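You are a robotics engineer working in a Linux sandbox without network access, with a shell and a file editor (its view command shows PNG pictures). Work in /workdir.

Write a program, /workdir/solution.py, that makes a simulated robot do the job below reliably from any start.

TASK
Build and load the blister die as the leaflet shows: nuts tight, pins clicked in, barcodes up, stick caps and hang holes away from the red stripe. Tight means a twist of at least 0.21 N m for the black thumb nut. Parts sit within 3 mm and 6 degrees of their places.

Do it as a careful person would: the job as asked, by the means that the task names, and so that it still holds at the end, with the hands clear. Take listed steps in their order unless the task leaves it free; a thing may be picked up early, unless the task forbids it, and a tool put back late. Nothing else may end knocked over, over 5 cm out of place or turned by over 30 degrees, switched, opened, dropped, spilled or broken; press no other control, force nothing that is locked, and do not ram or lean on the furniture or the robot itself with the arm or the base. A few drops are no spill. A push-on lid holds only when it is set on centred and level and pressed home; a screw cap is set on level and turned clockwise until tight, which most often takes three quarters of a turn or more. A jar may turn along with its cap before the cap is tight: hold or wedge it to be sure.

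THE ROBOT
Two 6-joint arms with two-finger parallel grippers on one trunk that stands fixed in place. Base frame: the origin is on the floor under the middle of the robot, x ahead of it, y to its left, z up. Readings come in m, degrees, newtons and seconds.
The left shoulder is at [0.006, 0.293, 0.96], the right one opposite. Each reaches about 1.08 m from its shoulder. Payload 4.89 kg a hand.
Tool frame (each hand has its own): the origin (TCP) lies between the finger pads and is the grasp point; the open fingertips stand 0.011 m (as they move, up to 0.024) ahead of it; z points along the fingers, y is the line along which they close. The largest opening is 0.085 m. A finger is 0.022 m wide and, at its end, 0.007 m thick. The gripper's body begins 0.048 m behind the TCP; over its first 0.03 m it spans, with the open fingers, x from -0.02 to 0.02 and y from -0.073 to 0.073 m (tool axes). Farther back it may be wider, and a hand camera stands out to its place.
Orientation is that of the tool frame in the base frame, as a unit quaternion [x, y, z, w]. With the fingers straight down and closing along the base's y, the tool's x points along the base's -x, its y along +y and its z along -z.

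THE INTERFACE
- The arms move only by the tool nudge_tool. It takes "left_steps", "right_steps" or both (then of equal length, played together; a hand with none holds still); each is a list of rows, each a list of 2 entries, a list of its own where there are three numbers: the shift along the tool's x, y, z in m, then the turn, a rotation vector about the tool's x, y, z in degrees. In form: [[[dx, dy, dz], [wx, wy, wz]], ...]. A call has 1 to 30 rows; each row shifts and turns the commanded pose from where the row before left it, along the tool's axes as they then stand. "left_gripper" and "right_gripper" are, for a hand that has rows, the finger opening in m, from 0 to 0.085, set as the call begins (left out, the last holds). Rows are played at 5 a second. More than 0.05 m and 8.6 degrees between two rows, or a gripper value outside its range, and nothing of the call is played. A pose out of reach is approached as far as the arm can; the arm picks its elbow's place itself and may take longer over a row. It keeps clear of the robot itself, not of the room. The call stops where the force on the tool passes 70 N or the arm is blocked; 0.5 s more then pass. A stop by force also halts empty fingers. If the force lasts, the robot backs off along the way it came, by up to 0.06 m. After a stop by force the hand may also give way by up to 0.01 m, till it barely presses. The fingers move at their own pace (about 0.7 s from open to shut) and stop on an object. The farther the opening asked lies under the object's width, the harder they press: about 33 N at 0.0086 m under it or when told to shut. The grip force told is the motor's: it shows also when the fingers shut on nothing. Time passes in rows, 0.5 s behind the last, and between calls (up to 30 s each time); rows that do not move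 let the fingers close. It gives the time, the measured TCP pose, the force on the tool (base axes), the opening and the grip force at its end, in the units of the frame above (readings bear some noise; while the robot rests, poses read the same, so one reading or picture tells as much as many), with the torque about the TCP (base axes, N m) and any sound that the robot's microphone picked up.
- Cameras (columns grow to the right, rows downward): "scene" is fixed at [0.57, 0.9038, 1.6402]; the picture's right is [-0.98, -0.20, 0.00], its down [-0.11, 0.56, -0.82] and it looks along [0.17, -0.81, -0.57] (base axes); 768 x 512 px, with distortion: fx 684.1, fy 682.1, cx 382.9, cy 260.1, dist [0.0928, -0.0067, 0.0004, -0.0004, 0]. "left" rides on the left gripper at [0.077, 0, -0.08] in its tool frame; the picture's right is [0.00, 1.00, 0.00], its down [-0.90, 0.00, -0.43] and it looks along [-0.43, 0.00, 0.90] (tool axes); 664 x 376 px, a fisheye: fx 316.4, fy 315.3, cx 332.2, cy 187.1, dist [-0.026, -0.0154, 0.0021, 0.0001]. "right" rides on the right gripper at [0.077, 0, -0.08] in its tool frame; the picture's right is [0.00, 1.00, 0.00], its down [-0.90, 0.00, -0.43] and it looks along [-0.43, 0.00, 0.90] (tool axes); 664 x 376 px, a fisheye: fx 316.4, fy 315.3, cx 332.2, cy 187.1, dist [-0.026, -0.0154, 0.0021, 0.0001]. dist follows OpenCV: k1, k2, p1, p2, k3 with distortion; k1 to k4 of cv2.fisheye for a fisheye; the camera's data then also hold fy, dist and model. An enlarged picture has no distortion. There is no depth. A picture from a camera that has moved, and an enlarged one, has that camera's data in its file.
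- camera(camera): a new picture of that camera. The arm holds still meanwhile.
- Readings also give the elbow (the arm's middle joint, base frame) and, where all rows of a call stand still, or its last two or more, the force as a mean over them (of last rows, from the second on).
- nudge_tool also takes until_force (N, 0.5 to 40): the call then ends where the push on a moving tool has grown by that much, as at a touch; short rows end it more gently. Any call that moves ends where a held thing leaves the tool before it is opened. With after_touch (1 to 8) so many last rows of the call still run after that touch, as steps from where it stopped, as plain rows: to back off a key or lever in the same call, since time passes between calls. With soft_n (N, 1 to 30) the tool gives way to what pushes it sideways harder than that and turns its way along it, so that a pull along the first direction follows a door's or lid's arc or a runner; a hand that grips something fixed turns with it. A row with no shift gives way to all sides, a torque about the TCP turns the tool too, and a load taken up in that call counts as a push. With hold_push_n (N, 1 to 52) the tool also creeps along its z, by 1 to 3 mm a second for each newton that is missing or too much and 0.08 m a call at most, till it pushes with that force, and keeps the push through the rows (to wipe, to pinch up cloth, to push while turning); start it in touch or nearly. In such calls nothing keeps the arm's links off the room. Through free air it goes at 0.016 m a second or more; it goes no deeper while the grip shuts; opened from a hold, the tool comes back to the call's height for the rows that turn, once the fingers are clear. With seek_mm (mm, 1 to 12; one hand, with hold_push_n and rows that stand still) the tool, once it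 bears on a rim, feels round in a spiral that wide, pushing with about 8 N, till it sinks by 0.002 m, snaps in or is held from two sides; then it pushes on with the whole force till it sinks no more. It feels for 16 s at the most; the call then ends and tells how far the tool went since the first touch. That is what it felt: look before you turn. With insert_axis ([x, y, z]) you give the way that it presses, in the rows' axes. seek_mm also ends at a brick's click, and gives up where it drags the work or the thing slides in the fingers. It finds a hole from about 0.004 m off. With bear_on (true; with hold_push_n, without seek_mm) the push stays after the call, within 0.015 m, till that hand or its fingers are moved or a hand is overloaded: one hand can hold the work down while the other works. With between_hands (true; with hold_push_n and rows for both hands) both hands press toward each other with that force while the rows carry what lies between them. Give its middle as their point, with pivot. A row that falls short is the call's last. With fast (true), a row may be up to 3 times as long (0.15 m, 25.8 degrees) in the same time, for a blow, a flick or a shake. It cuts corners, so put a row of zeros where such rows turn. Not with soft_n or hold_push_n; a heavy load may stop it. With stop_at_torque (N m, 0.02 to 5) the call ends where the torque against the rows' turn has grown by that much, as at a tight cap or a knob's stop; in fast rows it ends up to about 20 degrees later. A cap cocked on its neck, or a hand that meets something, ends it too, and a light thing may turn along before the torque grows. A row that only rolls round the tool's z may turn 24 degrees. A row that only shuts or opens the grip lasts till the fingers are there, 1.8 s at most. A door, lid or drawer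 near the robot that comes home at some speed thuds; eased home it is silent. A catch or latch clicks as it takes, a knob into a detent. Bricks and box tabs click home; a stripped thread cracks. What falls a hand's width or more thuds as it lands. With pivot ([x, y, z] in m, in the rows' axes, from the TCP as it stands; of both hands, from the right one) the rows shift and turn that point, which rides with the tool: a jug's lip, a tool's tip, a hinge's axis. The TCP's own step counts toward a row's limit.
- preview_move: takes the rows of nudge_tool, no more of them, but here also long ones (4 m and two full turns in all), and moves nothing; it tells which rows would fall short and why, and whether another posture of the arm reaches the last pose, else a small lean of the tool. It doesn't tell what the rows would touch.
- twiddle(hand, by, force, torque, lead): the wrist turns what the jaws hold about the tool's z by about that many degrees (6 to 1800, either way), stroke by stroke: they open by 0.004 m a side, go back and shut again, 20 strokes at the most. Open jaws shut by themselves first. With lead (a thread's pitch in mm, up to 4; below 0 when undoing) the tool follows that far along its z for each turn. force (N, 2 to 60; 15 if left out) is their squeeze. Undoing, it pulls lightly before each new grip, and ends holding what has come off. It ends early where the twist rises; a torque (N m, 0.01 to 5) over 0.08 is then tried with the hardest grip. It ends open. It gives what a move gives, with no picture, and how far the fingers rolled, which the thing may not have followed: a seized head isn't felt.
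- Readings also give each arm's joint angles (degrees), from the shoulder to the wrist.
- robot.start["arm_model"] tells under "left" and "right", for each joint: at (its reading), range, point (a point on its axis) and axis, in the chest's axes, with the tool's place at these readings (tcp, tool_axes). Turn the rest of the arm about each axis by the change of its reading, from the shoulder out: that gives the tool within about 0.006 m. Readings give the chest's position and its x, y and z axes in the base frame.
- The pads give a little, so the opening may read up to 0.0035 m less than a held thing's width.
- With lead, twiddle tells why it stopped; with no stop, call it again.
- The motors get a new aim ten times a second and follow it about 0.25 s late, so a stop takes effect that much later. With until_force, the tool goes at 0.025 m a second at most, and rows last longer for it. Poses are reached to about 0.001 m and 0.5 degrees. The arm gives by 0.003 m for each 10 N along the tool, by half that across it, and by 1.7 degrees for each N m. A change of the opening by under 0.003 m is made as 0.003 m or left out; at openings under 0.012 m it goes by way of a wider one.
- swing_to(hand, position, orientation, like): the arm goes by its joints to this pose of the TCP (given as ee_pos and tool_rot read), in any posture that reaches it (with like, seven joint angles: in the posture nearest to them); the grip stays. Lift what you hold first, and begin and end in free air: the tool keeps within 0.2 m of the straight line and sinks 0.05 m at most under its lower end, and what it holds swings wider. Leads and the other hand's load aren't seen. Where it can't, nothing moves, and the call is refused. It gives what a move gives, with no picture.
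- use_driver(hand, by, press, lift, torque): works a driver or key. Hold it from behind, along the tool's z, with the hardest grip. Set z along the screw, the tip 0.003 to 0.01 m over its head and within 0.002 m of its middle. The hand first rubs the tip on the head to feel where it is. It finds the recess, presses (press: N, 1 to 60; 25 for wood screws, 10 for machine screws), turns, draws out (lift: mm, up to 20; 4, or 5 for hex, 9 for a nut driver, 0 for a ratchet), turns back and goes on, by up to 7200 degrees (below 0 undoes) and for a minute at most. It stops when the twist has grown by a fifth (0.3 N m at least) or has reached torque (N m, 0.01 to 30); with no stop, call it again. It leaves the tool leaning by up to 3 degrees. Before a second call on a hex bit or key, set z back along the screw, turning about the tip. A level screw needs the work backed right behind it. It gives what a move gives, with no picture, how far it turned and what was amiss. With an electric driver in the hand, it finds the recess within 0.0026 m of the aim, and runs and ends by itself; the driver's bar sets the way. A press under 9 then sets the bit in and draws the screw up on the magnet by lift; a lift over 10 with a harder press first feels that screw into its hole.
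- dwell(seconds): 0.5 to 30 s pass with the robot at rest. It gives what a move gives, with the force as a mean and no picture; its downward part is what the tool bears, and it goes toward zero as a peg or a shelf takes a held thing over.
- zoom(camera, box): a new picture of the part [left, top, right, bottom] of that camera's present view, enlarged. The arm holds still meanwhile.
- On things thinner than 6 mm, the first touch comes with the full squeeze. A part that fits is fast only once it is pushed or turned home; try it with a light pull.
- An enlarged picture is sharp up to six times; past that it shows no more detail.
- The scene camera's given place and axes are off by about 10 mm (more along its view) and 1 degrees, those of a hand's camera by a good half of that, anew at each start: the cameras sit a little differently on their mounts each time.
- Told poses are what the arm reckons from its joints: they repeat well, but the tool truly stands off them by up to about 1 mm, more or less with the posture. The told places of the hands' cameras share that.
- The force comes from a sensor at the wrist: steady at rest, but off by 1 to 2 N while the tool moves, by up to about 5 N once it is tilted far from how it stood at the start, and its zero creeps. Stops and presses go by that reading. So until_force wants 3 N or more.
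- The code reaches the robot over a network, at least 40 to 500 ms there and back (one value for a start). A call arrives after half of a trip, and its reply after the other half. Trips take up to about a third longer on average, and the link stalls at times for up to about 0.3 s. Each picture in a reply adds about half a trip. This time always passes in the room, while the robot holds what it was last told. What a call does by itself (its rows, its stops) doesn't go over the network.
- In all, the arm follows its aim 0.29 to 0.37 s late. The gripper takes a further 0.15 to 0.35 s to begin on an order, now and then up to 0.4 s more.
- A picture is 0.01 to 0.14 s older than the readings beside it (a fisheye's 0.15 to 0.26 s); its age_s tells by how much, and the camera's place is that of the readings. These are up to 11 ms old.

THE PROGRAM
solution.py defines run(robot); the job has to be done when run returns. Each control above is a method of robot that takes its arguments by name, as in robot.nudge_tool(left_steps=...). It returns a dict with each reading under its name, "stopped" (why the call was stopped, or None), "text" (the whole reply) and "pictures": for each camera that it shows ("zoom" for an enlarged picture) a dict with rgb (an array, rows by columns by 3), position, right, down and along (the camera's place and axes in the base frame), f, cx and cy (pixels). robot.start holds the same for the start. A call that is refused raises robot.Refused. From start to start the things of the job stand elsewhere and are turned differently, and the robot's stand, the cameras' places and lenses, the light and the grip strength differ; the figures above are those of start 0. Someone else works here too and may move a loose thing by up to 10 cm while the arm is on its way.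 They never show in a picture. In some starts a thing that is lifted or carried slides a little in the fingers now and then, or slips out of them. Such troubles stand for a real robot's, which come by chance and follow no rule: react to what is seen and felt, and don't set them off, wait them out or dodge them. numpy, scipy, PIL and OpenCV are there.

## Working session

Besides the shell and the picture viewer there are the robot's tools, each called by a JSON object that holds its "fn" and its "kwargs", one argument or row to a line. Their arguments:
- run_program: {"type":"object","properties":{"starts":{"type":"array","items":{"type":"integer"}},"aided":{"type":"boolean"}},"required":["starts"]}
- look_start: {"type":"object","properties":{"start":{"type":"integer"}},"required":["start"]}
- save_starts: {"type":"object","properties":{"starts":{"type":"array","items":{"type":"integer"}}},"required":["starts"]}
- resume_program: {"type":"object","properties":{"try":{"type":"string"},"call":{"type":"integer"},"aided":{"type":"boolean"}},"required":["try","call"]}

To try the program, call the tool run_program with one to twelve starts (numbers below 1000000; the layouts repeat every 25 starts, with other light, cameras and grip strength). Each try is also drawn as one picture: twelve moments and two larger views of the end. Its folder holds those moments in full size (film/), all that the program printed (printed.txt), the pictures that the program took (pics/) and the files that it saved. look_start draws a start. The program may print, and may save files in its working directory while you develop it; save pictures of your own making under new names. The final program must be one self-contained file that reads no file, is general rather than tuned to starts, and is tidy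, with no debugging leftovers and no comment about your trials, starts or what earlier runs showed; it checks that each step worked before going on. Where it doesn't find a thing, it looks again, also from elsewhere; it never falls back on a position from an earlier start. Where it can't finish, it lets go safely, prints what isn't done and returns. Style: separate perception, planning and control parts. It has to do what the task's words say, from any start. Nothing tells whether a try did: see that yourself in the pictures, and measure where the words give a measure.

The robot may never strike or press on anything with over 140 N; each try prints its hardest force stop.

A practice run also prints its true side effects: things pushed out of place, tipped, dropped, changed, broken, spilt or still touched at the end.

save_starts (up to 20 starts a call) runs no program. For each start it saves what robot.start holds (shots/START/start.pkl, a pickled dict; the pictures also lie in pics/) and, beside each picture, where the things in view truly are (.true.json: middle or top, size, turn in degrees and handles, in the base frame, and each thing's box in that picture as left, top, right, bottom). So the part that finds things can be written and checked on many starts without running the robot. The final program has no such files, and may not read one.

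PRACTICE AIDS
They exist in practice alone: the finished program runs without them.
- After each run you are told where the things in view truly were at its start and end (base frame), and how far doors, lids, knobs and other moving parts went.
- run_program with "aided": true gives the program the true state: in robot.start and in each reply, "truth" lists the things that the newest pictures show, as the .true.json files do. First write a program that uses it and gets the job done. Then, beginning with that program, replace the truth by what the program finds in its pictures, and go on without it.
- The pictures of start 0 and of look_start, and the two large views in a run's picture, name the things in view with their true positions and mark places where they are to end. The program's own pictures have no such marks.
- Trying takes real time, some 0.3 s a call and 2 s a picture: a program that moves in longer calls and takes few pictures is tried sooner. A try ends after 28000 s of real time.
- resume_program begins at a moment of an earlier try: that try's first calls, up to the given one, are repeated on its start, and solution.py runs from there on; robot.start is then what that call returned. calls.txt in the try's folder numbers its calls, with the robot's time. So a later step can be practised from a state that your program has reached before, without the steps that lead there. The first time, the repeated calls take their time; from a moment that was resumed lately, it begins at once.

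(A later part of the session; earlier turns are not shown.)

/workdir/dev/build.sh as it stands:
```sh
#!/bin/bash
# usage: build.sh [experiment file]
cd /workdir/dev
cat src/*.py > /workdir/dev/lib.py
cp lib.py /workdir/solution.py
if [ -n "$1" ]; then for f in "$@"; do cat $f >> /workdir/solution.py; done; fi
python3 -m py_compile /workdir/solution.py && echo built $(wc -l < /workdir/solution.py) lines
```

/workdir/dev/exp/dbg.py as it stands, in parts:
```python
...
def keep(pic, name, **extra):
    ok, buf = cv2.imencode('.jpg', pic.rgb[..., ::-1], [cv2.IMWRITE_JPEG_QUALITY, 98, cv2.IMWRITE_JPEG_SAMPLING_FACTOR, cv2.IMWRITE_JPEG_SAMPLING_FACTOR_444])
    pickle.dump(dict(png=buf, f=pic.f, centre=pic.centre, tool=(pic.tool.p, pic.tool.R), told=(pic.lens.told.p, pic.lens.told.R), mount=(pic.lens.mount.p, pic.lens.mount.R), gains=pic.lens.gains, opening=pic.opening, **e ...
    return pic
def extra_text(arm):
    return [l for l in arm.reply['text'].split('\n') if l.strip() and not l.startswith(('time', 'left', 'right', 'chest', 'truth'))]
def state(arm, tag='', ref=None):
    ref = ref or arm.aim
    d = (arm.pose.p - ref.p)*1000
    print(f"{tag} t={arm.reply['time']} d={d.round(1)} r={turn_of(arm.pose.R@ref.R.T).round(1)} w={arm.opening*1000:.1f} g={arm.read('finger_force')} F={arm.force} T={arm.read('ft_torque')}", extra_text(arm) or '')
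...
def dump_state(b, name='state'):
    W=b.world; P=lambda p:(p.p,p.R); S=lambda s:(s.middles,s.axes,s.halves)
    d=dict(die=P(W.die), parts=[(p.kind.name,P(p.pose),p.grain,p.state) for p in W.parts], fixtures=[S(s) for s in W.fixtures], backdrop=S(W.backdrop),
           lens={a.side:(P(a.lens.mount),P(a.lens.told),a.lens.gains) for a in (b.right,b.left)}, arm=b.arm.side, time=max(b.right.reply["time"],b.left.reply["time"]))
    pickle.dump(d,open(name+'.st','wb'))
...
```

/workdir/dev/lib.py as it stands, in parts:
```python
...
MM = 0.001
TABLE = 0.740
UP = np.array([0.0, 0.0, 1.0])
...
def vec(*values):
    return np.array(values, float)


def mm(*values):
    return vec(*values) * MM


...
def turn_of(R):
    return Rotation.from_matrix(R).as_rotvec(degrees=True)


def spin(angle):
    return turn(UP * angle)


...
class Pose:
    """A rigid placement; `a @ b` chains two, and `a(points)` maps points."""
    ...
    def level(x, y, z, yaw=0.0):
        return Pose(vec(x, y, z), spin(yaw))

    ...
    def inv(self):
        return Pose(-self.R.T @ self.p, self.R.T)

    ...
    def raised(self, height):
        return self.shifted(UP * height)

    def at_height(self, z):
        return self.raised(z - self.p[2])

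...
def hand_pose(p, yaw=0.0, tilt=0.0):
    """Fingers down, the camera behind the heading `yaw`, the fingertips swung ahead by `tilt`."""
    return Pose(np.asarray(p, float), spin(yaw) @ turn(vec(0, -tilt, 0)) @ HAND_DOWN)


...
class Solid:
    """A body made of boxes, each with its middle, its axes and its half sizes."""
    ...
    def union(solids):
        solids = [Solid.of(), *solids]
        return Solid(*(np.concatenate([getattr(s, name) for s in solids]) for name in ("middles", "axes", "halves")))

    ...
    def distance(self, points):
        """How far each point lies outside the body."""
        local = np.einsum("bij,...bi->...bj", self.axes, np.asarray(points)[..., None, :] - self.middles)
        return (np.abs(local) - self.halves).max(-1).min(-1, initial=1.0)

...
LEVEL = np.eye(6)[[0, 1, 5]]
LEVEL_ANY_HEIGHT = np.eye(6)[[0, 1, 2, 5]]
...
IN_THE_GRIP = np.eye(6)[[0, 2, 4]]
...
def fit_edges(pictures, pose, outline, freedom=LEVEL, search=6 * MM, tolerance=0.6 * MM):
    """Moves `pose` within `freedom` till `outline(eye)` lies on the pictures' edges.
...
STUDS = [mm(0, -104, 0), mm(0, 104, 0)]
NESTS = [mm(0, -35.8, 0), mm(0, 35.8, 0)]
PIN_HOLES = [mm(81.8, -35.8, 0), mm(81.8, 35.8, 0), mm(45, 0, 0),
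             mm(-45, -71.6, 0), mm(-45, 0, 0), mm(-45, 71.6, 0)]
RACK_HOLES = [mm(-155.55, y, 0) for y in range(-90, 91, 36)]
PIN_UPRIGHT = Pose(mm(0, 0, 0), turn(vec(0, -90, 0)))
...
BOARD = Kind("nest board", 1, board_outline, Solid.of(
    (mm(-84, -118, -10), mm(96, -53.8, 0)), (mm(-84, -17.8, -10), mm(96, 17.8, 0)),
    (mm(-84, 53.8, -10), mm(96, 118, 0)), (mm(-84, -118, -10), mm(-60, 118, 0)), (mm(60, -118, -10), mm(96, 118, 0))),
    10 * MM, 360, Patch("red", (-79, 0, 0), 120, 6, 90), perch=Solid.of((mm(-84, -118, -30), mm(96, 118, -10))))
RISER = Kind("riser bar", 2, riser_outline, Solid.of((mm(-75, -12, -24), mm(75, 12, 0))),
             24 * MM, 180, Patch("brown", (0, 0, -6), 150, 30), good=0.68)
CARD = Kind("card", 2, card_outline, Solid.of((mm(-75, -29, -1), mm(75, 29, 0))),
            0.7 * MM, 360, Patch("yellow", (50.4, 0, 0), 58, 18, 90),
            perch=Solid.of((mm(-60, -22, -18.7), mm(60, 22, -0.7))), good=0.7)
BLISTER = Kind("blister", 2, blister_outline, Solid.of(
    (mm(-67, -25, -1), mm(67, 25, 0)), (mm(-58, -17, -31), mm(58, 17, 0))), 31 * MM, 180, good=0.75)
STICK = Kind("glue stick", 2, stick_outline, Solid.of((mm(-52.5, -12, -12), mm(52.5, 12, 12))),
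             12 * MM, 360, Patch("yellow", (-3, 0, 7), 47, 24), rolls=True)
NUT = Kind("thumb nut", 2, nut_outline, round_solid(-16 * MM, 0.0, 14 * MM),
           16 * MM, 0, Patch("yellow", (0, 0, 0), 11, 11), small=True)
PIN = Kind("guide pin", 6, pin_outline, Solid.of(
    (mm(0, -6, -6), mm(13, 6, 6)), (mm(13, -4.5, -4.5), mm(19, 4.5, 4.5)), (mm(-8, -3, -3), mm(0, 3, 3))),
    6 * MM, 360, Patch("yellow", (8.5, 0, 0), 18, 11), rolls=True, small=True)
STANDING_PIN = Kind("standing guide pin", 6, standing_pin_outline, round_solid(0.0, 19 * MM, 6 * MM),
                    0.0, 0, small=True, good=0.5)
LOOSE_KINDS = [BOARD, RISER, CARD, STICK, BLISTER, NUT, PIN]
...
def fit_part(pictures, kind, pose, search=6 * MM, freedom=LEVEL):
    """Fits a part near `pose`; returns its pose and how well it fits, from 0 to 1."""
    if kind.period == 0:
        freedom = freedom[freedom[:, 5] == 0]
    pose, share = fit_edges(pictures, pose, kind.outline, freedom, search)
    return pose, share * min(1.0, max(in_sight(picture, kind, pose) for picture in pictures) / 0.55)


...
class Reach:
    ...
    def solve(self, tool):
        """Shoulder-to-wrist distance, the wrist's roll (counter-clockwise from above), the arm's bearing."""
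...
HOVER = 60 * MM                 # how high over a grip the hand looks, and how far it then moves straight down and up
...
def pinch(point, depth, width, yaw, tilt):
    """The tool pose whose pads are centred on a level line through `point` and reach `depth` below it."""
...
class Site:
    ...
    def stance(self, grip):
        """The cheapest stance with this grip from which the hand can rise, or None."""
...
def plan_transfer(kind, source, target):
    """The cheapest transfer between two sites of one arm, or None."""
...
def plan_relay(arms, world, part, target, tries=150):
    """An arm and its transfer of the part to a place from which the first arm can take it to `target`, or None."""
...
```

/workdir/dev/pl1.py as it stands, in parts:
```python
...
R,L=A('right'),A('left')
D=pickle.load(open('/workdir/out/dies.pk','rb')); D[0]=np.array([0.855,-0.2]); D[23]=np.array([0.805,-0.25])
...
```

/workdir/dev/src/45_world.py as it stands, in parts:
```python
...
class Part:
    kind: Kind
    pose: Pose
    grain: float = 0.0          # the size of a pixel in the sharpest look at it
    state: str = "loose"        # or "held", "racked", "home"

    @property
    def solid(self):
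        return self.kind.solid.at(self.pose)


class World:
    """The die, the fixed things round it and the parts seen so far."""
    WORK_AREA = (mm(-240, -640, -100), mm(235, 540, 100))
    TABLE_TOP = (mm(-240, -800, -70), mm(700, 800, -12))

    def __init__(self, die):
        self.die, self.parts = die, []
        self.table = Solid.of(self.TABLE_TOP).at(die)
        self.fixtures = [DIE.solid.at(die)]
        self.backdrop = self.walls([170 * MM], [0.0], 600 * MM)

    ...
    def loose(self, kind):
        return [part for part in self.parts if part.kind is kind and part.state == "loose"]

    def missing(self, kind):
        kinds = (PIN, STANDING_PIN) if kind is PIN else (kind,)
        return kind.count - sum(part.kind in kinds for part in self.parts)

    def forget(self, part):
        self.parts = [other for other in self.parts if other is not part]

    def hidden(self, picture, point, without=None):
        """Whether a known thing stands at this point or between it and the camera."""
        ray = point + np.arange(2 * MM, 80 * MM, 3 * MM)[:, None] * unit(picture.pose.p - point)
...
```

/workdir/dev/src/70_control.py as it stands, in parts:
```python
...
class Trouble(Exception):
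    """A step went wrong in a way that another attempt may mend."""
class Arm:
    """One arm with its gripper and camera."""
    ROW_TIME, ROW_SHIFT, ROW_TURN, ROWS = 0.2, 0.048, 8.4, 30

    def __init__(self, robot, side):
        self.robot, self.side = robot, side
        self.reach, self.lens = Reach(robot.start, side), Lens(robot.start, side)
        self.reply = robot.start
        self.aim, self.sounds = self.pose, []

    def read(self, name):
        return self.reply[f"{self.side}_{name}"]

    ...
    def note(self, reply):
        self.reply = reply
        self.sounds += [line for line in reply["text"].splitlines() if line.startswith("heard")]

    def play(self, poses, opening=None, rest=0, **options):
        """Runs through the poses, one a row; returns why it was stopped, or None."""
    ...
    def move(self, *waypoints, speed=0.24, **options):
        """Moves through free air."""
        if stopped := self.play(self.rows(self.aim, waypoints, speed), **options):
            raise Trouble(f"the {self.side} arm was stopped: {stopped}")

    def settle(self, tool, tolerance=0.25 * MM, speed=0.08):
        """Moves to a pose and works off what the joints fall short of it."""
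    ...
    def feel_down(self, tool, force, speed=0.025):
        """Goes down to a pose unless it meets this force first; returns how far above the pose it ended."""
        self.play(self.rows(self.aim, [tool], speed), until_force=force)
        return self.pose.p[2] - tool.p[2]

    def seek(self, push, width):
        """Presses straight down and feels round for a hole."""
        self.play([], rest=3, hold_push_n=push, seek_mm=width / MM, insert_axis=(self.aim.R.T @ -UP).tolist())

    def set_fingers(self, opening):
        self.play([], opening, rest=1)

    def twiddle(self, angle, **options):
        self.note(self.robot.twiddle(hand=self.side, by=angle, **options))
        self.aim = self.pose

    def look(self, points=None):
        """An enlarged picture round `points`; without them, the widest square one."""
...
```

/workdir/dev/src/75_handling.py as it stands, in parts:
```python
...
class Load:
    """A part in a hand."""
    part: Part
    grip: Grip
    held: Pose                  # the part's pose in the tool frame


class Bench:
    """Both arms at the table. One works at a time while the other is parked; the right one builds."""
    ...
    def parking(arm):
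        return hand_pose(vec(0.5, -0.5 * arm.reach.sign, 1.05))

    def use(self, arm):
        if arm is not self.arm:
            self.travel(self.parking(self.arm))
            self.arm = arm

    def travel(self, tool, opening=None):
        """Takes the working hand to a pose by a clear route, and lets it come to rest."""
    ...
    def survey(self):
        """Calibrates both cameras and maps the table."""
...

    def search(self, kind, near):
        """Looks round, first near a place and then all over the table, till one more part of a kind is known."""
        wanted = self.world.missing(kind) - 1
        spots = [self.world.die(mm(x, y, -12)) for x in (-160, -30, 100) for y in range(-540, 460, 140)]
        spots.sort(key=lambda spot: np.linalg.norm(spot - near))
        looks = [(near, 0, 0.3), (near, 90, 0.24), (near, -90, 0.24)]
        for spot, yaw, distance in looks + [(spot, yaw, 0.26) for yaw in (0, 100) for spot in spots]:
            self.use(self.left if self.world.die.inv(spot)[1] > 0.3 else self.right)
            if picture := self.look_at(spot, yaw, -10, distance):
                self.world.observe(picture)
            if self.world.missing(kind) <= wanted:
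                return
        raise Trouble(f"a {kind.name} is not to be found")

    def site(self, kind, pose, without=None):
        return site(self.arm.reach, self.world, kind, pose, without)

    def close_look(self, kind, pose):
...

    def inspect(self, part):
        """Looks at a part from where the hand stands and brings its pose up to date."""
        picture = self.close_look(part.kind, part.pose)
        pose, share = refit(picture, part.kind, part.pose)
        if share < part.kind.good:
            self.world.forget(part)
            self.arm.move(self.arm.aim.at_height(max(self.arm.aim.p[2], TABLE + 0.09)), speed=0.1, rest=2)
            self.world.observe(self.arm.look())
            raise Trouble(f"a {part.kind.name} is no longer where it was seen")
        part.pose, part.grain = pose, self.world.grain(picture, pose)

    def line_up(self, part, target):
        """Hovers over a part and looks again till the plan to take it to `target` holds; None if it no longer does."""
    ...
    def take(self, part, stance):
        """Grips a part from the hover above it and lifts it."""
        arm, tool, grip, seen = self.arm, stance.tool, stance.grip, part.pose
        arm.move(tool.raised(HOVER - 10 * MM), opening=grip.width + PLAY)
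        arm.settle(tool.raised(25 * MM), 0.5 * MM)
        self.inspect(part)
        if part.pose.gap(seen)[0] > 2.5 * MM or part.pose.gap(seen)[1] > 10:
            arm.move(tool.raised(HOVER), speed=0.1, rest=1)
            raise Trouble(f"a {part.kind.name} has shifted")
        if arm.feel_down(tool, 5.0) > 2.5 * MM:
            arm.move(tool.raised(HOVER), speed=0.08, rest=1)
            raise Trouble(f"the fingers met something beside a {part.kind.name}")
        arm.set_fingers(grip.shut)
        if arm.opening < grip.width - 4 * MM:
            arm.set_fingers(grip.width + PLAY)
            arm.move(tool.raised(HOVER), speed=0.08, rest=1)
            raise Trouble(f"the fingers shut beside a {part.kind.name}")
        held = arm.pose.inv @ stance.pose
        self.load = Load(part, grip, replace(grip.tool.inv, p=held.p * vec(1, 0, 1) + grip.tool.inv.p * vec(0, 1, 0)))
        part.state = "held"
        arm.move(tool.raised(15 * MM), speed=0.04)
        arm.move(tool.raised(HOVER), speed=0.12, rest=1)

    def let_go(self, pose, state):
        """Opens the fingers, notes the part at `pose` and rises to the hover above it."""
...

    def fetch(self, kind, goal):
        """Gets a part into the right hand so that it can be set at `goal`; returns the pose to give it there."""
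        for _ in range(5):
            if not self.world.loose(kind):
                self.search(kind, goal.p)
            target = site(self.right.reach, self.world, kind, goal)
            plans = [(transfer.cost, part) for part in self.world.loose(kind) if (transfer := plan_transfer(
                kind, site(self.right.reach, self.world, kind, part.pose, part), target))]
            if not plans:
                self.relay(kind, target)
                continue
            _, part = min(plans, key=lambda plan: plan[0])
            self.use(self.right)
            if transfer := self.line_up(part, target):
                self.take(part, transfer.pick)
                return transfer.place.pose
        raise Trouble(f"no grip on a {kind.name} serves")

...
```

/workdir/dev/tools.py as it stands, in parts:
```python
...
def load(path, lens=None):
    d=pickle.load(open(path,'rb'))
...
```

View /workdir/out/leaf.png

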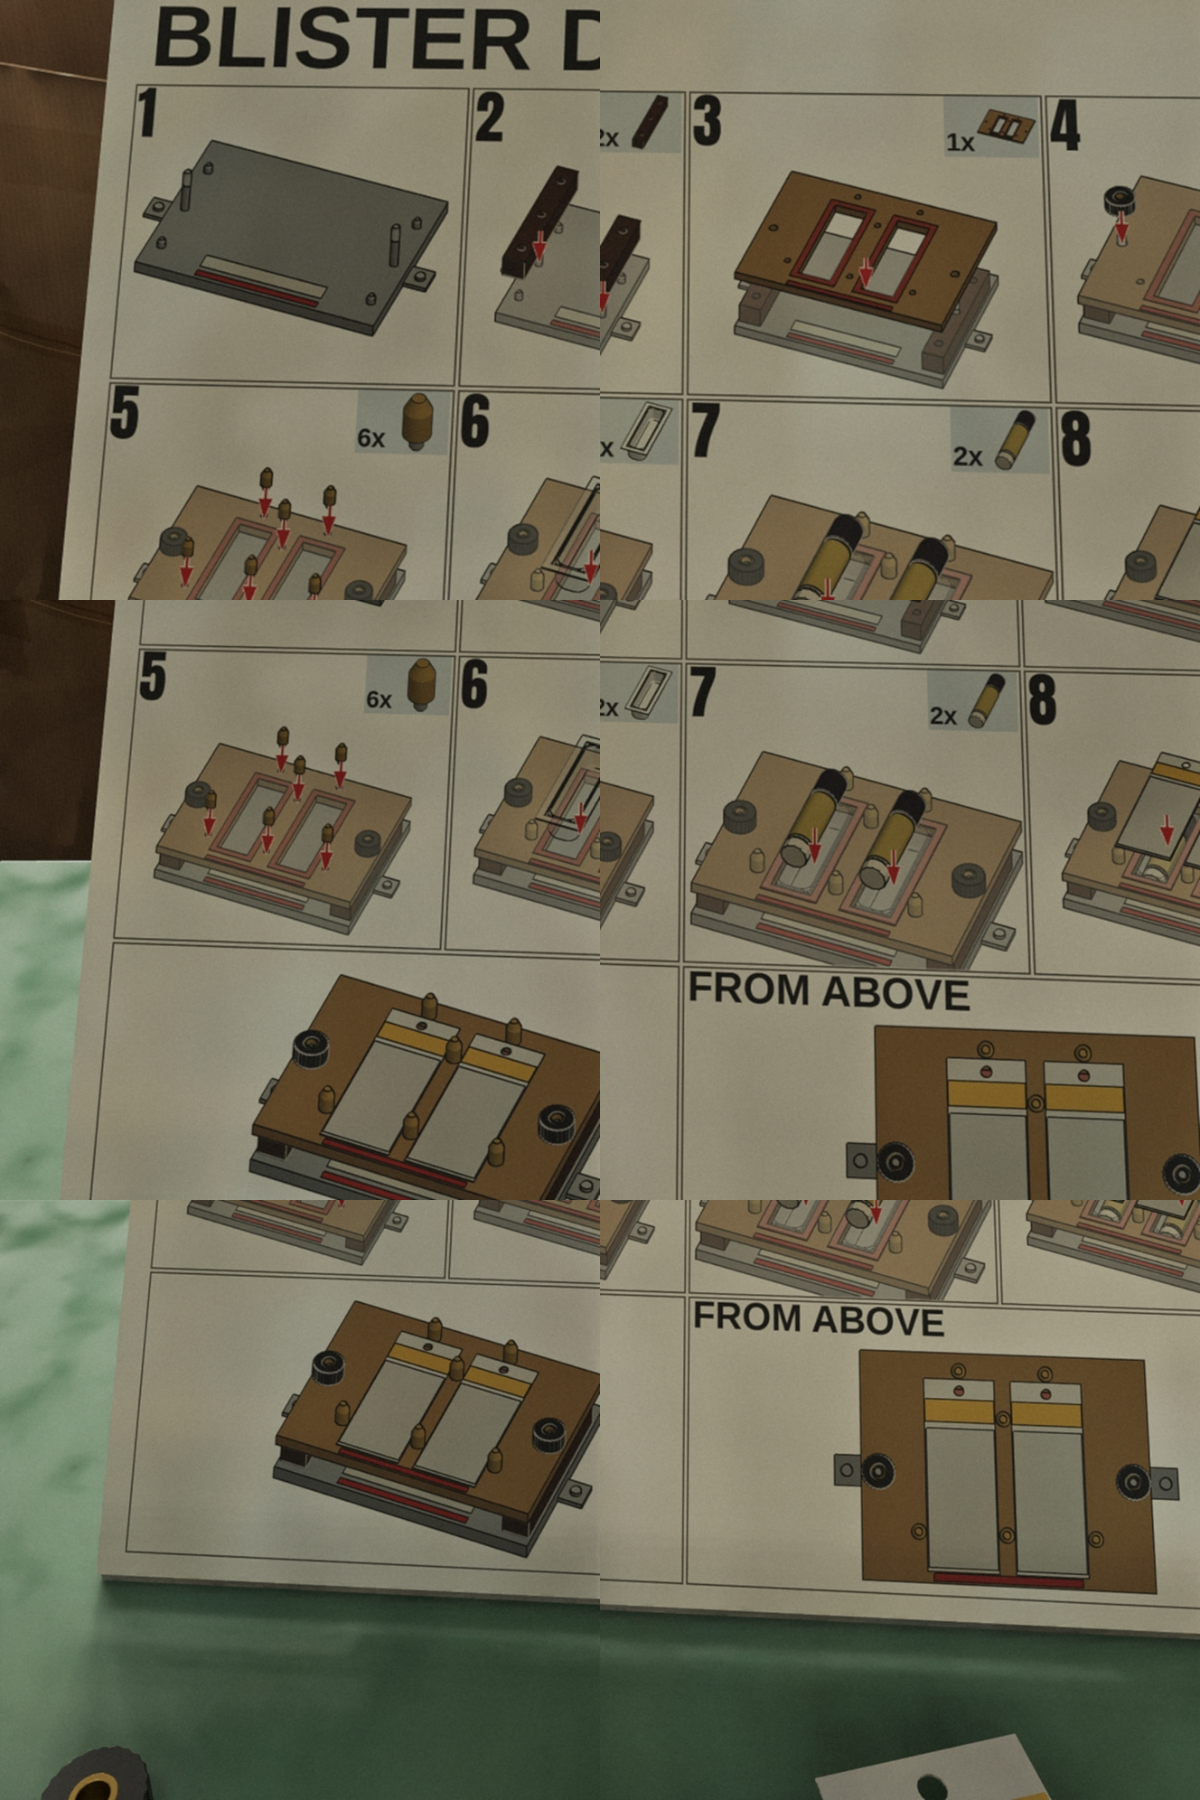

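```bash
cd /workdir/dev; cat > t.py <<'E'
from pl1 import *
print(R.reach.base)
for x in (0.805,0.855,0.905):
  for y in (-0.2,-0.25,-0.3):
    die=Pose.level(x,y,0.752)
    print(x,y,[round((R.reach.STRETCH-R.reach.solve(hand_pose(die(h+mm(0,0,z))))[0])*1000,1) for h in STUDS for z in (61,81,121)],
      [round((R.reach.STRETCH-R.reach.solve(hand_pose(die(h+mm(0,0,61))))[0])*1000,1) for h in PIN_HOLES[:3]])
for s in range(25): print(s,np.round((D[s]-[0.005,0])/0.05)*0.05+[0.005,0],end=' ')
E
python3 t.py; python3 - <<'E'
import pickle,glob
for f in sorted(glob.glob('/workdir/runs/011*/state.st')):
    d=pickle.load(open(f,'rb')); import numpy as np
    print(f[14:],d['die'][0].round(4),np.degrees(np.arctan2(d['die'][1][1,0],d['die'][1][0,0])).round(2))
E
cut -c1-200 /workdir/runs/015_start39/printed.txt | head -50
```

```text
[ 0.06   -0.42    0.9599]
0.805 -0.2 [np.float64(168.0), np.float64(164.8), np.float64(156.6), np.float64(109.3), np.float64(106.3), np.float64(98.8)] [np.float64(74.5), np.float64(56.0), np.float64(101.6)]
0.805 -0.25 [np.float64(174.1), np.float64(170.8), np.float64(162.5), np.float64(128.0), np.float64(125.0), np.float64(117.2)] [np.float64(84.0), np.float64(69.5), np.float64(113.6)]
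0.805 -0.3 [np.float64(176.9), np.float64(173.6), np.float64(165.3), np.float64(143.9), np.float64(140.8), np.float64(132.9)] [np.float64(90.5), np.float64(80.2), np.float64(122.7)]
0.855 -0.2 [np.float64(118.3), np.float64(115.3), np.float64(107.7), np.float64(63.0), np.float64(60.2), np.float64(53.1)] [np.float64(25.4), np.float64(7.9), np.float64(53.1)]
0.855 -0.25 [np.float64(124.0), np.float64(121.0), np.float64(113.3), np.float64(80.7), np.float64(77.8), np.float64(70.6)] [np.float64(34.4), np.float64(20.7), np.float64(64.5)]
0.855 -0.3 [np.float64(126.6), np.float64(123.6), np.float64(115.8), np.float64(95.7), np.float64(92.8), np.float64(85.4)] [np.float64(40.6), np.float64(30.8), np.float64(73.0)]
0.905 -0.2 [np.float64(68.6), np.float64(65.8), np.float64(58.6), np.float64(16.3), np.float64(13.7), np.float64(7.0)] [np.float64(-23.8), np.float64(-40.4), np.float64(4.5)]
0.905 -0.25 [np.float64(74.0), np.float64(71.2), np.float64(63.9), np.float64(33.1), np.float64(30.4), np.float64(23.5)] [np.float64(-15.3), np.float64(-28.2), np.float64(15.2)]
0.905 -0.3 [np.float64(76.4), np.float64(73.6), np.float64(66.3), np.float64(47.2), np.float64(44.5), np.float64(37.6)] [np.float64(-9.4), np.float64(-18.6), np.float64(23.3)]
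0 [ 0.855 -0.2  ] 1 [ 0.855 -0.2  ] 2 [ 0.805 -0.25 ] 3 [ 0.855 -0.2  ] 4 [ 0.805 -0.25 ] 5 [ 0.805 -0.25 ] 6 [ 0.805 -0.2  ] 7 [ 0.805 -0.25 ] 8 [ 0.805 -0.2  ] 9 [ 0.855 -0.2  ] 10 [ 0.805 -0.3  ] 11 [ 0.805 -0.25 ] 12 [ 0.805 -0.25 ] 13 [ 0.805 -0.2  ] 14 [ 0.805 -0.3  ] 15 [ 0.805 -0.2  ] 16 [ 0.855 -0.2  ] 17 [ 0.855 -0.2  ] 18 [ 0.905 -0.2  ] 19 [ 0.855 -0.2  ] 20 [ 0.805 -0.25 ] 21 [ 0.855 -0.2  ] 22 [ 0.855 -0.2  ] 23 [ 0.805 -0.25 ] 24 [ 0.805 -0.2  ] 011_start31/state.st [ 0.8056 -0.2     0.752 ] 0.16
011_start32/state.st [ 0.8062 -0.2506  0.752 ] -0.18
011_start33/state.st [ 0.8054 -0.201   0.752 ] 0.28
011_start35/state.st [ 0.8052 -0.3004  0.752 ] -0.3
011_start36/state.st [ 0.8051 -0.2502  0.752 ] 0.01
011_start39/state.st [ 0.8058 -0.2505  0.752 ] -0.01
011_start43/state.st [ 0.906  -0.2004  0.752 ] -0.32
011_start48/state.st [ 0.8553 -0.2003  0.752 ] 0.22
shut t=287.1 d=[ 0.4 -0.3 -9.4] r=[  0.1   0.1 -59.8] w=27.7 g=18.2 F=[-0.3  0.   0.1] T=[0.0, -0.03, -0.01] 
 turned t=292.3 d=[  0.4   0.2 -10.6] r=[ 0.2 -0.1  0.4] w=27.7 g=18.2 F=[-0.8  0.6 -0.3] T=[-0.11, -0.1, -0.01] 
shut t=298.4 d=[  0.5  -0.1 -11. ] r=[  0.    0.4 -59.5] w=27.7 g=18.5 F=[1.3 0.6 0.8] T=[-0.18, 0.24, -0.01] 
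 turned t=303.9 d=[  0.3   0.3 -12. ] r=[0.2 0.2 0.2] w=27.7 g=18.5 F=[-0.8 -0.1 -0.5] T=[-0.03, -0.06, 0.03] 
shut t=310.3 d=[  0.5   0.  -12.1] r=[  0.    0.4 -59.6] w=27.7 g=17.8 F=[ 0.4 -0.2 -0.7] T=[-0.1, 0.08, 0.01] 
 turned t=313.3 d=[  0.2  -0.3 -13.3] r=[ 0.2  0.  89. ] w=26.6 g=15.7 F=[-0.1 -0.8 -1.2] T=[-0.15, 0.01, -0.04] ['stopped in row 12 (right hand): the torque grew by the amount asked; the commanded po
rest t=314.6 d=[  0.2   0.  -13.2] r=[ 0.2 -0.1 89.5] w=33.1 g=1.7 F=[ 0.4  0.6 -0.6] T=[-0.1, 0.07, 0.0] ['stopped in row 3 (right hand): the held thing left the tool; the commanded pose is now the m
open t=317.1 d=[  0.1  -0.1 -13.3] r=[ 0.2 -0.1 89.5] w=33.5 g=0.0 F=[ 0.8  1.1 -0.5] T=[-0.19, 0.15, 0.0] 
shut t=321.9 d=[  0.1   0.2 -12.9] r=[  -0.1    0.1 -109.8] w=27.7 g=51.9 F=[-2.1  1.1  0. ] T=[-0.2, 0.01, -0.01] 
   98.0 0.01 -0.8 []
   96.0 0.02 -0.4 []
   94.2 0.01 -0.9 []
   92.1 0.0 -0.5 []
   90.1 0.0 1.2 []
   88.0 0.01 -0.5 []
   86.1 0.02 -0.3 []
   84.1 0.01 -0.7 []
   82.0 -0.06 -1.5 []
   80.1 0.01 -1.1 []
   78.1 -0.02 -0.2 []
   75.8 -0.04 -0.9 []
   74.2 0.08 -1.0 []
   72.2 0.15 0.7 []
  seen nut [ 0.  0. -0.] [0. 0. 0.] 0.45
```

```bash
cd /workdir/dev; python3 - <<'E'
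import re
p='src/70_control.py'; s=open(p).read()
s=s.replace('''    def twiddle(self, angle, **options):
        self.note(self.robot.twiddle(hand=self.side, by=angle, **options))
        self.aim = self.pose

''','''    def roll(self, angle, sink=0.0, **options):
        """Turns about the tool's axis, clockwise from behind, and goes along it by `sink`."""
        rows = max(1, int(np.ceil(abs(angle) / self.ROW_ROLL)))
        shares = np.arange(1, rows + 1) / rows
        return self.play([self.aim @ Pose(UP * sink * t, spin(angle * t)) for t in shares], **options)

''')
s=s.replace("ROW_TIME, ROW_SHIFT, ROW_TURN, ROWS = 0.2, 0.048, 8.4, 30","ROW_TIME, ROW_SHIFT, ROW_TURN, ROW_ROLL, ROWS = 0.2, 0.048, 8.4, 23.0, 30")
s=s.replace('''    @property
    def force(self):
        return np.array(self.read("wrist_force"))
''','''    @property
    def force(self):
        return np.array(self.read("wrist_force"))

    @property
    def twist(self):
        return self.read("ft_torque")[2]

    @property
    def holding(self):
        return self.read("finger_force") > 1.0 and self.opening > 4 * MM
''')
open(p,'w').write(s)

p='src/75_handling.py'; s=open(p).read()
i=s.index('    def fetch(self, kind, goal):')
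s=s[:i]+'''    def choose(self, kind, targets):
        """The loose part that is the easiest to take to one of the targets, with that target; or None."""
        sources = {part: site(self.right.reach, self.world, kind, part.pose, part) for part in self.world.loose(kind)}
        for target in targets:
            transfers = {part: plan_transfer(kind, source, target) for part, source in sources.items()}
            if any(transfers.values()):
                return min(filter(transfers.get, transfers), key=lambda part: transfers[part].cost), target
        return None

    def fetch(self, kind, *goals):
        """Gets a part into the right hand so that it can be set at one of the goals; returns its pose there."""
        for _ in range(5):
            if not self.world.loose(kind):
                self.search(kind)
            targets = [site(self.right.reach, self.world, kind, goal) for goal in goals]
            if choice := self.choose(kind, targets):
                self.use(self.right)
                if transfer := self.line_up(*choice):
                    self.take(choice[0], transfer.pick)
                    return transfer.place.pose
            else:
                self.relay(kind, targets[0])
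        raise Trouble(f"no grip on a {kind.name} serves")

    def relay(self, kind, target):
        """Lays a part of this kind at a place on the table from which the right hand can take it to `target`."""
        for part in self.world.loose(kind):
            if plan := plan_relay([self.right, self.left], self.world, part, target):
                arm, transfer = plan
                self.use(arm)
                if transfer := self.line_up(part, self.site(kind, transfer.place.pose.levelled, part)):
                    self.take(part, transfer.pick)
                    self.lay_down(transfer.place.pose)
                return
        raise Trouble(f"no {kind.name} can be reached")

    def check_load(self):
        """Makes sure that the part is still in the fingers, and looks how it sits there."""
        if not self.arm.holding:
            raise Trouble(f"a {self.load.part.kind.name} has slipped out of the fingers")

    def carry_to(self, pose, height):
        """Brings the load to `height` over a pose; returns the tool pose that sets it down there."""
        self.travel((pose @ self.load.held.inv).raised(height + 15 * MM))
        self.check_load()
        tool = pose @ self.load.held.inv
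        self.arm.settle(tool.raised(height))
        return tool

    def lay_down(self, pose):
        tool = self.carry_to(pose, 25 * MM)
        self.arm.feel_down(tool, 4.0)
        self.let_go(pose.levelled, "loose")

    def recover(self):
        """After trouble: frees the hand, and puts back what it still holds or notes where it was lost."""
        arm, load = self.arm, self.load
        arm.play([], rest=2)
        if load and not arm.holding:
            self.world.forget(load.part)
            self.world.lost[load.part.kind], self.load = arm.pose.p, None
        arm.move(arm.aim.at_height(max(arm.aim.p[2], TABLE + 0.13)), speed=0.06, rest=1)
        if self.load:
            self.lay_down(load.origin)
'''
s=s.replace('''    held: Pose                  # the part's pose in the tool frame
''','''    held: Pose                  # the part's pose in the tool frame
    origin: Pose                # where it was taken from
''')
s=s.replace("self.load = Load(part, grip, replace(grip.tool.inv, p=held.p * vec(1, 0, 1) + grip.tool.inv.p * vec(0, 1, 0)))",
"held = replace(grip.tool.inv, p=held.p * vec(1, 0, 1) + grip.tool.inv.p * vec(0, 1, 0))\n        self.load = Load(part, grip, held, stance.pose)")
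s=s.replace('''    def search(self, kind, near):
        """Looks round, first near a place and then all over the table, till one more part of a kind is known."""
        wanted = self.world.missing(kind) - 1
''','''    def search(self, kind):
        """Looks round, from where one was lost to all over the table, till one more part of a kind is known."""
        wanted = self.world.missing(kind) - 1
        near = self.world.lost.get(kind, self.world.die.p) * vec(1, 1, 0) + UP * TABLE
''')
s=s.replace('''            self.world.forget(part)
            self.arm.move(self.arm.aim.at_height(max''','''            self.world.forget(part)
            self.arm.move(self.arm.aim.at_height(max''')
s=s.replace('''            self.world.forget(load.part)
            self.world.lost[load.part.kind], self.load = arm.pose.p, None
''','''            load.part.pose, self.load = arm.pose @ load.held, None
            self.world.forget(load.part)
''')
open(p,'w').write(s)

p='src/45_world.py'; s=open(p).read()
s=s.replace("self.die, self.parts = die, []","self.die, self.parts, self.lost = die, [], {}")
s=s.replace('''        self.parts = [other for other in self.parts if other is not part]

''','''        self.parts = [other for other in self.parts if other is not part]
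        self.lost[PIN if part.kind is STANDING_PIN else part.kind] = part.pose.p

''')
open(p,'w').write(s)
E
cat > src/80_job.py <<'E'

# ----------------------------------------------------------------------------
# The job
# ----------------------------------------------------------------------------

class Job:
    """The leaflet's steps. The pins lie flat, so each is first stood in the rack and then taken from above."""
    ATTEMPTS = 6
    TIGHT, LEAD = 0.33, 1.25 * MM

    def __init__(self, bench):
        self.bench, self.arm = bench, bench.right

    @property
    def world(self):
        return self.bench.world

    def seat(self, place, height):
        return self.world.die @ Pose.level(*(place + UP * height * MM))

    def steps(self):
        """Each step's name, its method and its place on the die."""
        groups = [("riser bar", self.set_riser, STUDS), ("nest board", self.set_board, [mm(0, 0, 0)]),
                  ("thumb nut", self.screw_on_nut, STUDS), ("guide pin", self.click_in_pin, PIN_HOLES),
                  ("blister", self.load_blister, NESTS), ("glue stick", self.load_stick, NESTS),
                  ("card", self.load_card, NESTS)]
        return [(f"{name} {n} of {len(places)}", method, place)
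                for name, method, places in groups for n, place in enumerate(places, 1)]

    def persist(self, action, *arguments):
        """Repeats an action till it has worked; returns whether it has."""
        for attempt in range(self.ATTEMPTS):
            try:
                if attempt:
                    self.bench.recover()
                action(*arguments)
                return True
            except Trouble as trouble:
                print("Trying again:", trouble)
        return False

    def confirm(self, part):
        """Looks whether a part that was let go sits at its place."""

    def rack_pin(self):
        taken = Solid.union(part.solid for part in self.world.loose(STANDING_PIN))
        holes = [hole for hole in map(self.world.die, RACK_HOLES) if taken.distance(hole) > 5 * MM]
        pose = self.bench.fetch(PIN, *(Pose(hole + UP * 2 * MM, PIN_UPRIGHT.R) for hole in holes)).raised(-2 * MM)
        tool, part = self.bench.carry_to(pose, 10.5 * MM), self.bench.load.part
        if self.arm.feel_down(tool.raised(1 * MM), 3.0) > 3 * MM:
            self.arm.seek(6.0, 3 * MM)
        part.kind = STANDING_PIN
        self.bench.let_go(Pose.level(*pose.p), "loose")

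    def thread_on(self, kind, seat, entry):
        """Lowers a part over the studs."""
        pose = self.bench.fetch(kind, seat)
        tool, part = self.bench.carry_to(pose, entry + 3 * MM), self.bench.load.part
        for _ in range(3):
            if self.arm.feel_down(tool.raised(-2 * MM), 8.0) < 5 * MM:
                break
            self.arm.seek(10.0, 4 * MM)
        self.bench.let_go(seat, "home")
        self.confirm(part)

    def set_riser(self, stud):
        self.thread_on(RISER, self.seat(stud, 24), 45 * MM)

    def set_board(self, middle):
        self.thread_on(BOARD, self.seat(middle, 34), 21 * MM)

    def screw_on_nut(self, stud):
        pose = self.bench.fetch(NUT, self.seat(stud, 61))
        tool, part = self.bench.carry_to(pose, 3 * MM), self.bench.load.part
        if self.arm.feel_down(tool.raised(-6 * MM), 5.0) > 4.5 * MM:
            self.arm.seek(6.0, 3 * MM)
        self.bench.let_go(self.seat(stud, 57.6), "home")
        self.tighten(part, self.seat(stud, 50))
        self.confirm(part)

    def tighten(self, nut, seat):
        """Runs a nut down in long, light strokes, then draws it up in small steps with a hard grip."""
        arm, wide, light, hard = self.arm, 34 * MM, 26 * MM, 16 * MM
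        grip = pinch(mm(0, 0, -8), 4.5 * MM, 28 * MM, 0, 0)
        tool = nut.pose @ grip
        self.bench.travel(tool.raised(HOVER), wide)
        arm.settle(tool.raised(17 * MM))
        arm.feel_down(tool, 5.0)
        lowest = (seat @ grip).p[2]
        for _ in range(14):
            self.regrip(wide, light, 150)
            sink = min(self.LEAD * 300 / 360, arm.aim.p[2] - lowest)
            if arm.roll(300, sink, stop_at_torque=0.08) and arm.holding:
                self.regrip(wide, hard, 100)
                if self.draw_up():
                    break
        else:
            raise Trouble("a thumb nut doesn't get tight")
        arm.set_fingers(wide)
        nut.pose = seat
        arm.move(arm.aim.raised(HOVER), speed=0.08, rest=2)

    def regrip(self, wide, shut, roll):
        """Opens, turns the wrist back to this roll and shuts again."""
        self.arm.set_fingers(wide)
        self.arm.roll(self.arm.reach.solve(self.arm.aim)[1] - roll, rest=1)
        self.arm.set_fingers(shut)

    def draw_up(self):
        """Turns on in small steps; returns whether the twist of a tight nut was reached and held."""
        arm = self.arm
        zero = self.mean_twist()
        for _ in range(45):
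            if arm.roll(2.0, rest=2) or not arm.holding:
                return False
            if arm.twist - zero > self.TIGHT - 0.05 and self.mean_twist() - zero > self.TIGHT:
                return True
        return False

    def mean_twist(self):
        return np.mean([self.arm.play([], rest=2) or self.arm.twist for _ in range(3)])

    def click_in_pin(self, hole):
        if not self.world.loose(STANDING_PIN):
            self.rack_pin()
        pose = self.bench.fetch(STANDING_PIN, self.seat(hole, 34))
        tool, part = self.bench.carry_to(pose, 10.5 * MM), self.bench.load.part
        self.arm.sounds.clear()
        self.arm.feel_down(tool, 4.0)
        self.arm.seek(35.0, 3 * MM)
        self.bench.let_go(pose, "home")
        self.confirm(part)

    def lay_in(self, kind, seat, clear, drop):
        """Lowers a light part from `clear` above its seat and lets it go from `drop` above it."""
        pose = self.bench.fetch(kind, seat.raised(drop))
        tool, part = self.bench.carry_to(pose, clear - drop), self.bench.load.part
        self.arm.feel_down(tool, 3.0)
        self.bench.let_go(seat, "home")
        self.confirm(part)

    def load_blister(self, nest):
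        self.lay_in(BLISTER, self.seat(nest, 35), 34 * MM, 4.5 * MM)

    def load_stick(self, nest):
        self.lay_in(STICK, self.seat(nest, 16.5), 40 * MM, 24 * MM)

    def load_card(self, nest):
        self.lay_in(CARD, self.seat(nest, 35.8), 22 * MM, 4.5 * MM)


def run(robot):
    bench = Bench(robot)
    job = Job(bench)
    bench.survey()
    for _ in range(PIN.count):
        job.persist(job.rack_pin)
    for name, method, place in job.steps():
        if not job.persist(method, place):
            print("Not done:", name)
            break
    bench.travel(bench.parking(bench.arm))
E
cat > exp/log.py <<'E'

import sys, builtins
_log=open('log.txt','w'); _print=builtins.print
def print(*a,**k):
    _print(*a,**k,file=_log,flush=True)
    if a and isinstance(a[0],str) and a[0].startswith(('Trying','Not done','Done','!')): _print(*a,**k)
B=[None]
def wrap_method(cls,name,before=None,after=None):
    f=getattr(cls,name)
    def g(self,*a,**k):
        if before: before(self,*a,**k)
        r=f(self,*a,**k)
        if after: after(self,r,*a,**k)
        return r
    setattr(cls,name,g)
CALLS=[0]
def _note(self,r,reply):
    CALLS[0]+=1
    ex=[l[:110] for l in extra_text(self) if 'as much as was asked' not in l and 'amount asked' not in l]
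    if ex: print(f"    [{reply['time']}] w={self.opening*1000:.1f} g={self.read('finger_force')}",ex)
wrap_method(Arm,'note',after=_note)
def brief(arm,tag,ref):
    d=(arm.pose.p-ref.p)*1000
    print(f"  {tag} t={arm.reply['time']} d={d.round(1)} r={turn_of(arm.pose.R@ref.R.T).round(1)} w={arm.opening*1000:.1f} g={arm.read('finger_force')} F={arm.force}")
REF=[None]
wrap_method(Arm,'feel_down',after=lambda s,r,tool,*a,**k: (REF.__setitem__(0,tool),brief(s,'feel',tool)))
wrap_method(Arm,'seek',after=lambda s,r,*a,**k: brief(s,'seek',REF[0]))
def _take0(b,part,stance):
    B[0]=b; W=b.world
    print(f"take {part.kind.name} {b.arm.side} t={b.arm.reply['time']} pic={_n[0]} at {(W.die.inv(part.pose.p)*1000).round()} yaw {part.pose.yaw:.0f} lean {stance.tool.lean:.0f} w {stance.grip.width*1000:.1f} cost {stance.grip.cost:.1f}+{stance.cost:.1f}")
def inhand(b,tag):
    load,kind=b.load,b.load.part.kind; TAG[0]='hand_'+tag
    p=b.close_look(kind,b.arm.aim@load.held); P0=p.tool@load.held; keep(p,f'{_n[0]:03d}_{b.arm.side[0]}_{TAG[0]}',kind=kind.name,pose=(P0.p,P0.R)); TAG[0]='p'
    out=[]
    for fr in (np.eye(6)[[0]],IN_THE_GRIP):
        P,sh=fit_edges([p],P0,kind.outline,fr,4*MM); D=P0.inv@P; out.append(f'x={D.p[0]*1000:.1f} z={D.p[2]*1000:.1f} p={turn_of(D.R)[1]:.1f} ({sh:.2f})')
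    print('  inhand',_n[0],f"w={b.arm.opening*1000:.1f} g={b.arm.read('finger_force')}",*out)
wrap_method(Bench,'take',before=_take0,after=lambda b,r,*a: inhand(b,'lift'))
wrap_method(Bench,'check_load',after=lambda b,r: inhand(b,'over'))
def _confirm(j,part):
    b=j.bench; kind=part.kind; P0=part.pose
    TAG[0]='seen'; p=b.close_look(kind,P0); keep(p,f'{_n[0]:03d}_{b.arm.side[0]}_{TAG[0]}',kind=kind.name,pose=(P0.p,P0.R)); TAG[0]='p'
    out=[]
    for fr in (LEVEL,LEVEL_ANY_HEIGHT):
        P,sh=fit_part([p],kind,P0,4*MM,fr); D=P0.inv@P; out.append(f'{(D.p*1000).round(1)} {D.yaw:.1f} ({sh:.2f})')
    print('  seen',_n[0],kind.name,*out)
wrap_method(Job,'confirm',before=_confirm)
wrap_method(Job,'mean_twist',after=lambda j,r: print('  twist',round(r,2),'roll',round(j.arm.reach.solve(j.arm.pose)[1]),'z',round((j.arm.pose.p[2]-0.752)*1000,1)))
wrap_method(Job,'regrip',after=lambda j,r,*a: print('  regrip',round(j.arm.opening*1000,1),j.arm.read('finger_force'),'z',round((j.arm.pose.p[2]-0.752)*1000,1)))
def _persist(j,r,action,*a):
    dump_state(j.bench,f"t{int(max(j.bench.right.reply['time'],j.bench.left.reply['time'])):04d}")
    print('=',action.__name__,r,j.arm.reply['time'])
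wrap_method(Job,'persist',after=_persist)
wrap_method(Bench,'survey',after=lambda b,r: (dump_state(b,'survey'),print('survey',b.world.die.p,{k.name:b.world.missing(k) for k in LOOSE_KINDS if b.world.missing(k)})))
wrap_method(Bench,'search',before=lambda b,k: print('search',k.name,'pic',_n[0]))
wrap_method(Bench,'relay',before=lambda b,k,t: print('relay',k.name))
E
./build.sh exp/dbg.py exp/log.py
```

```text
built 1752 lines
```

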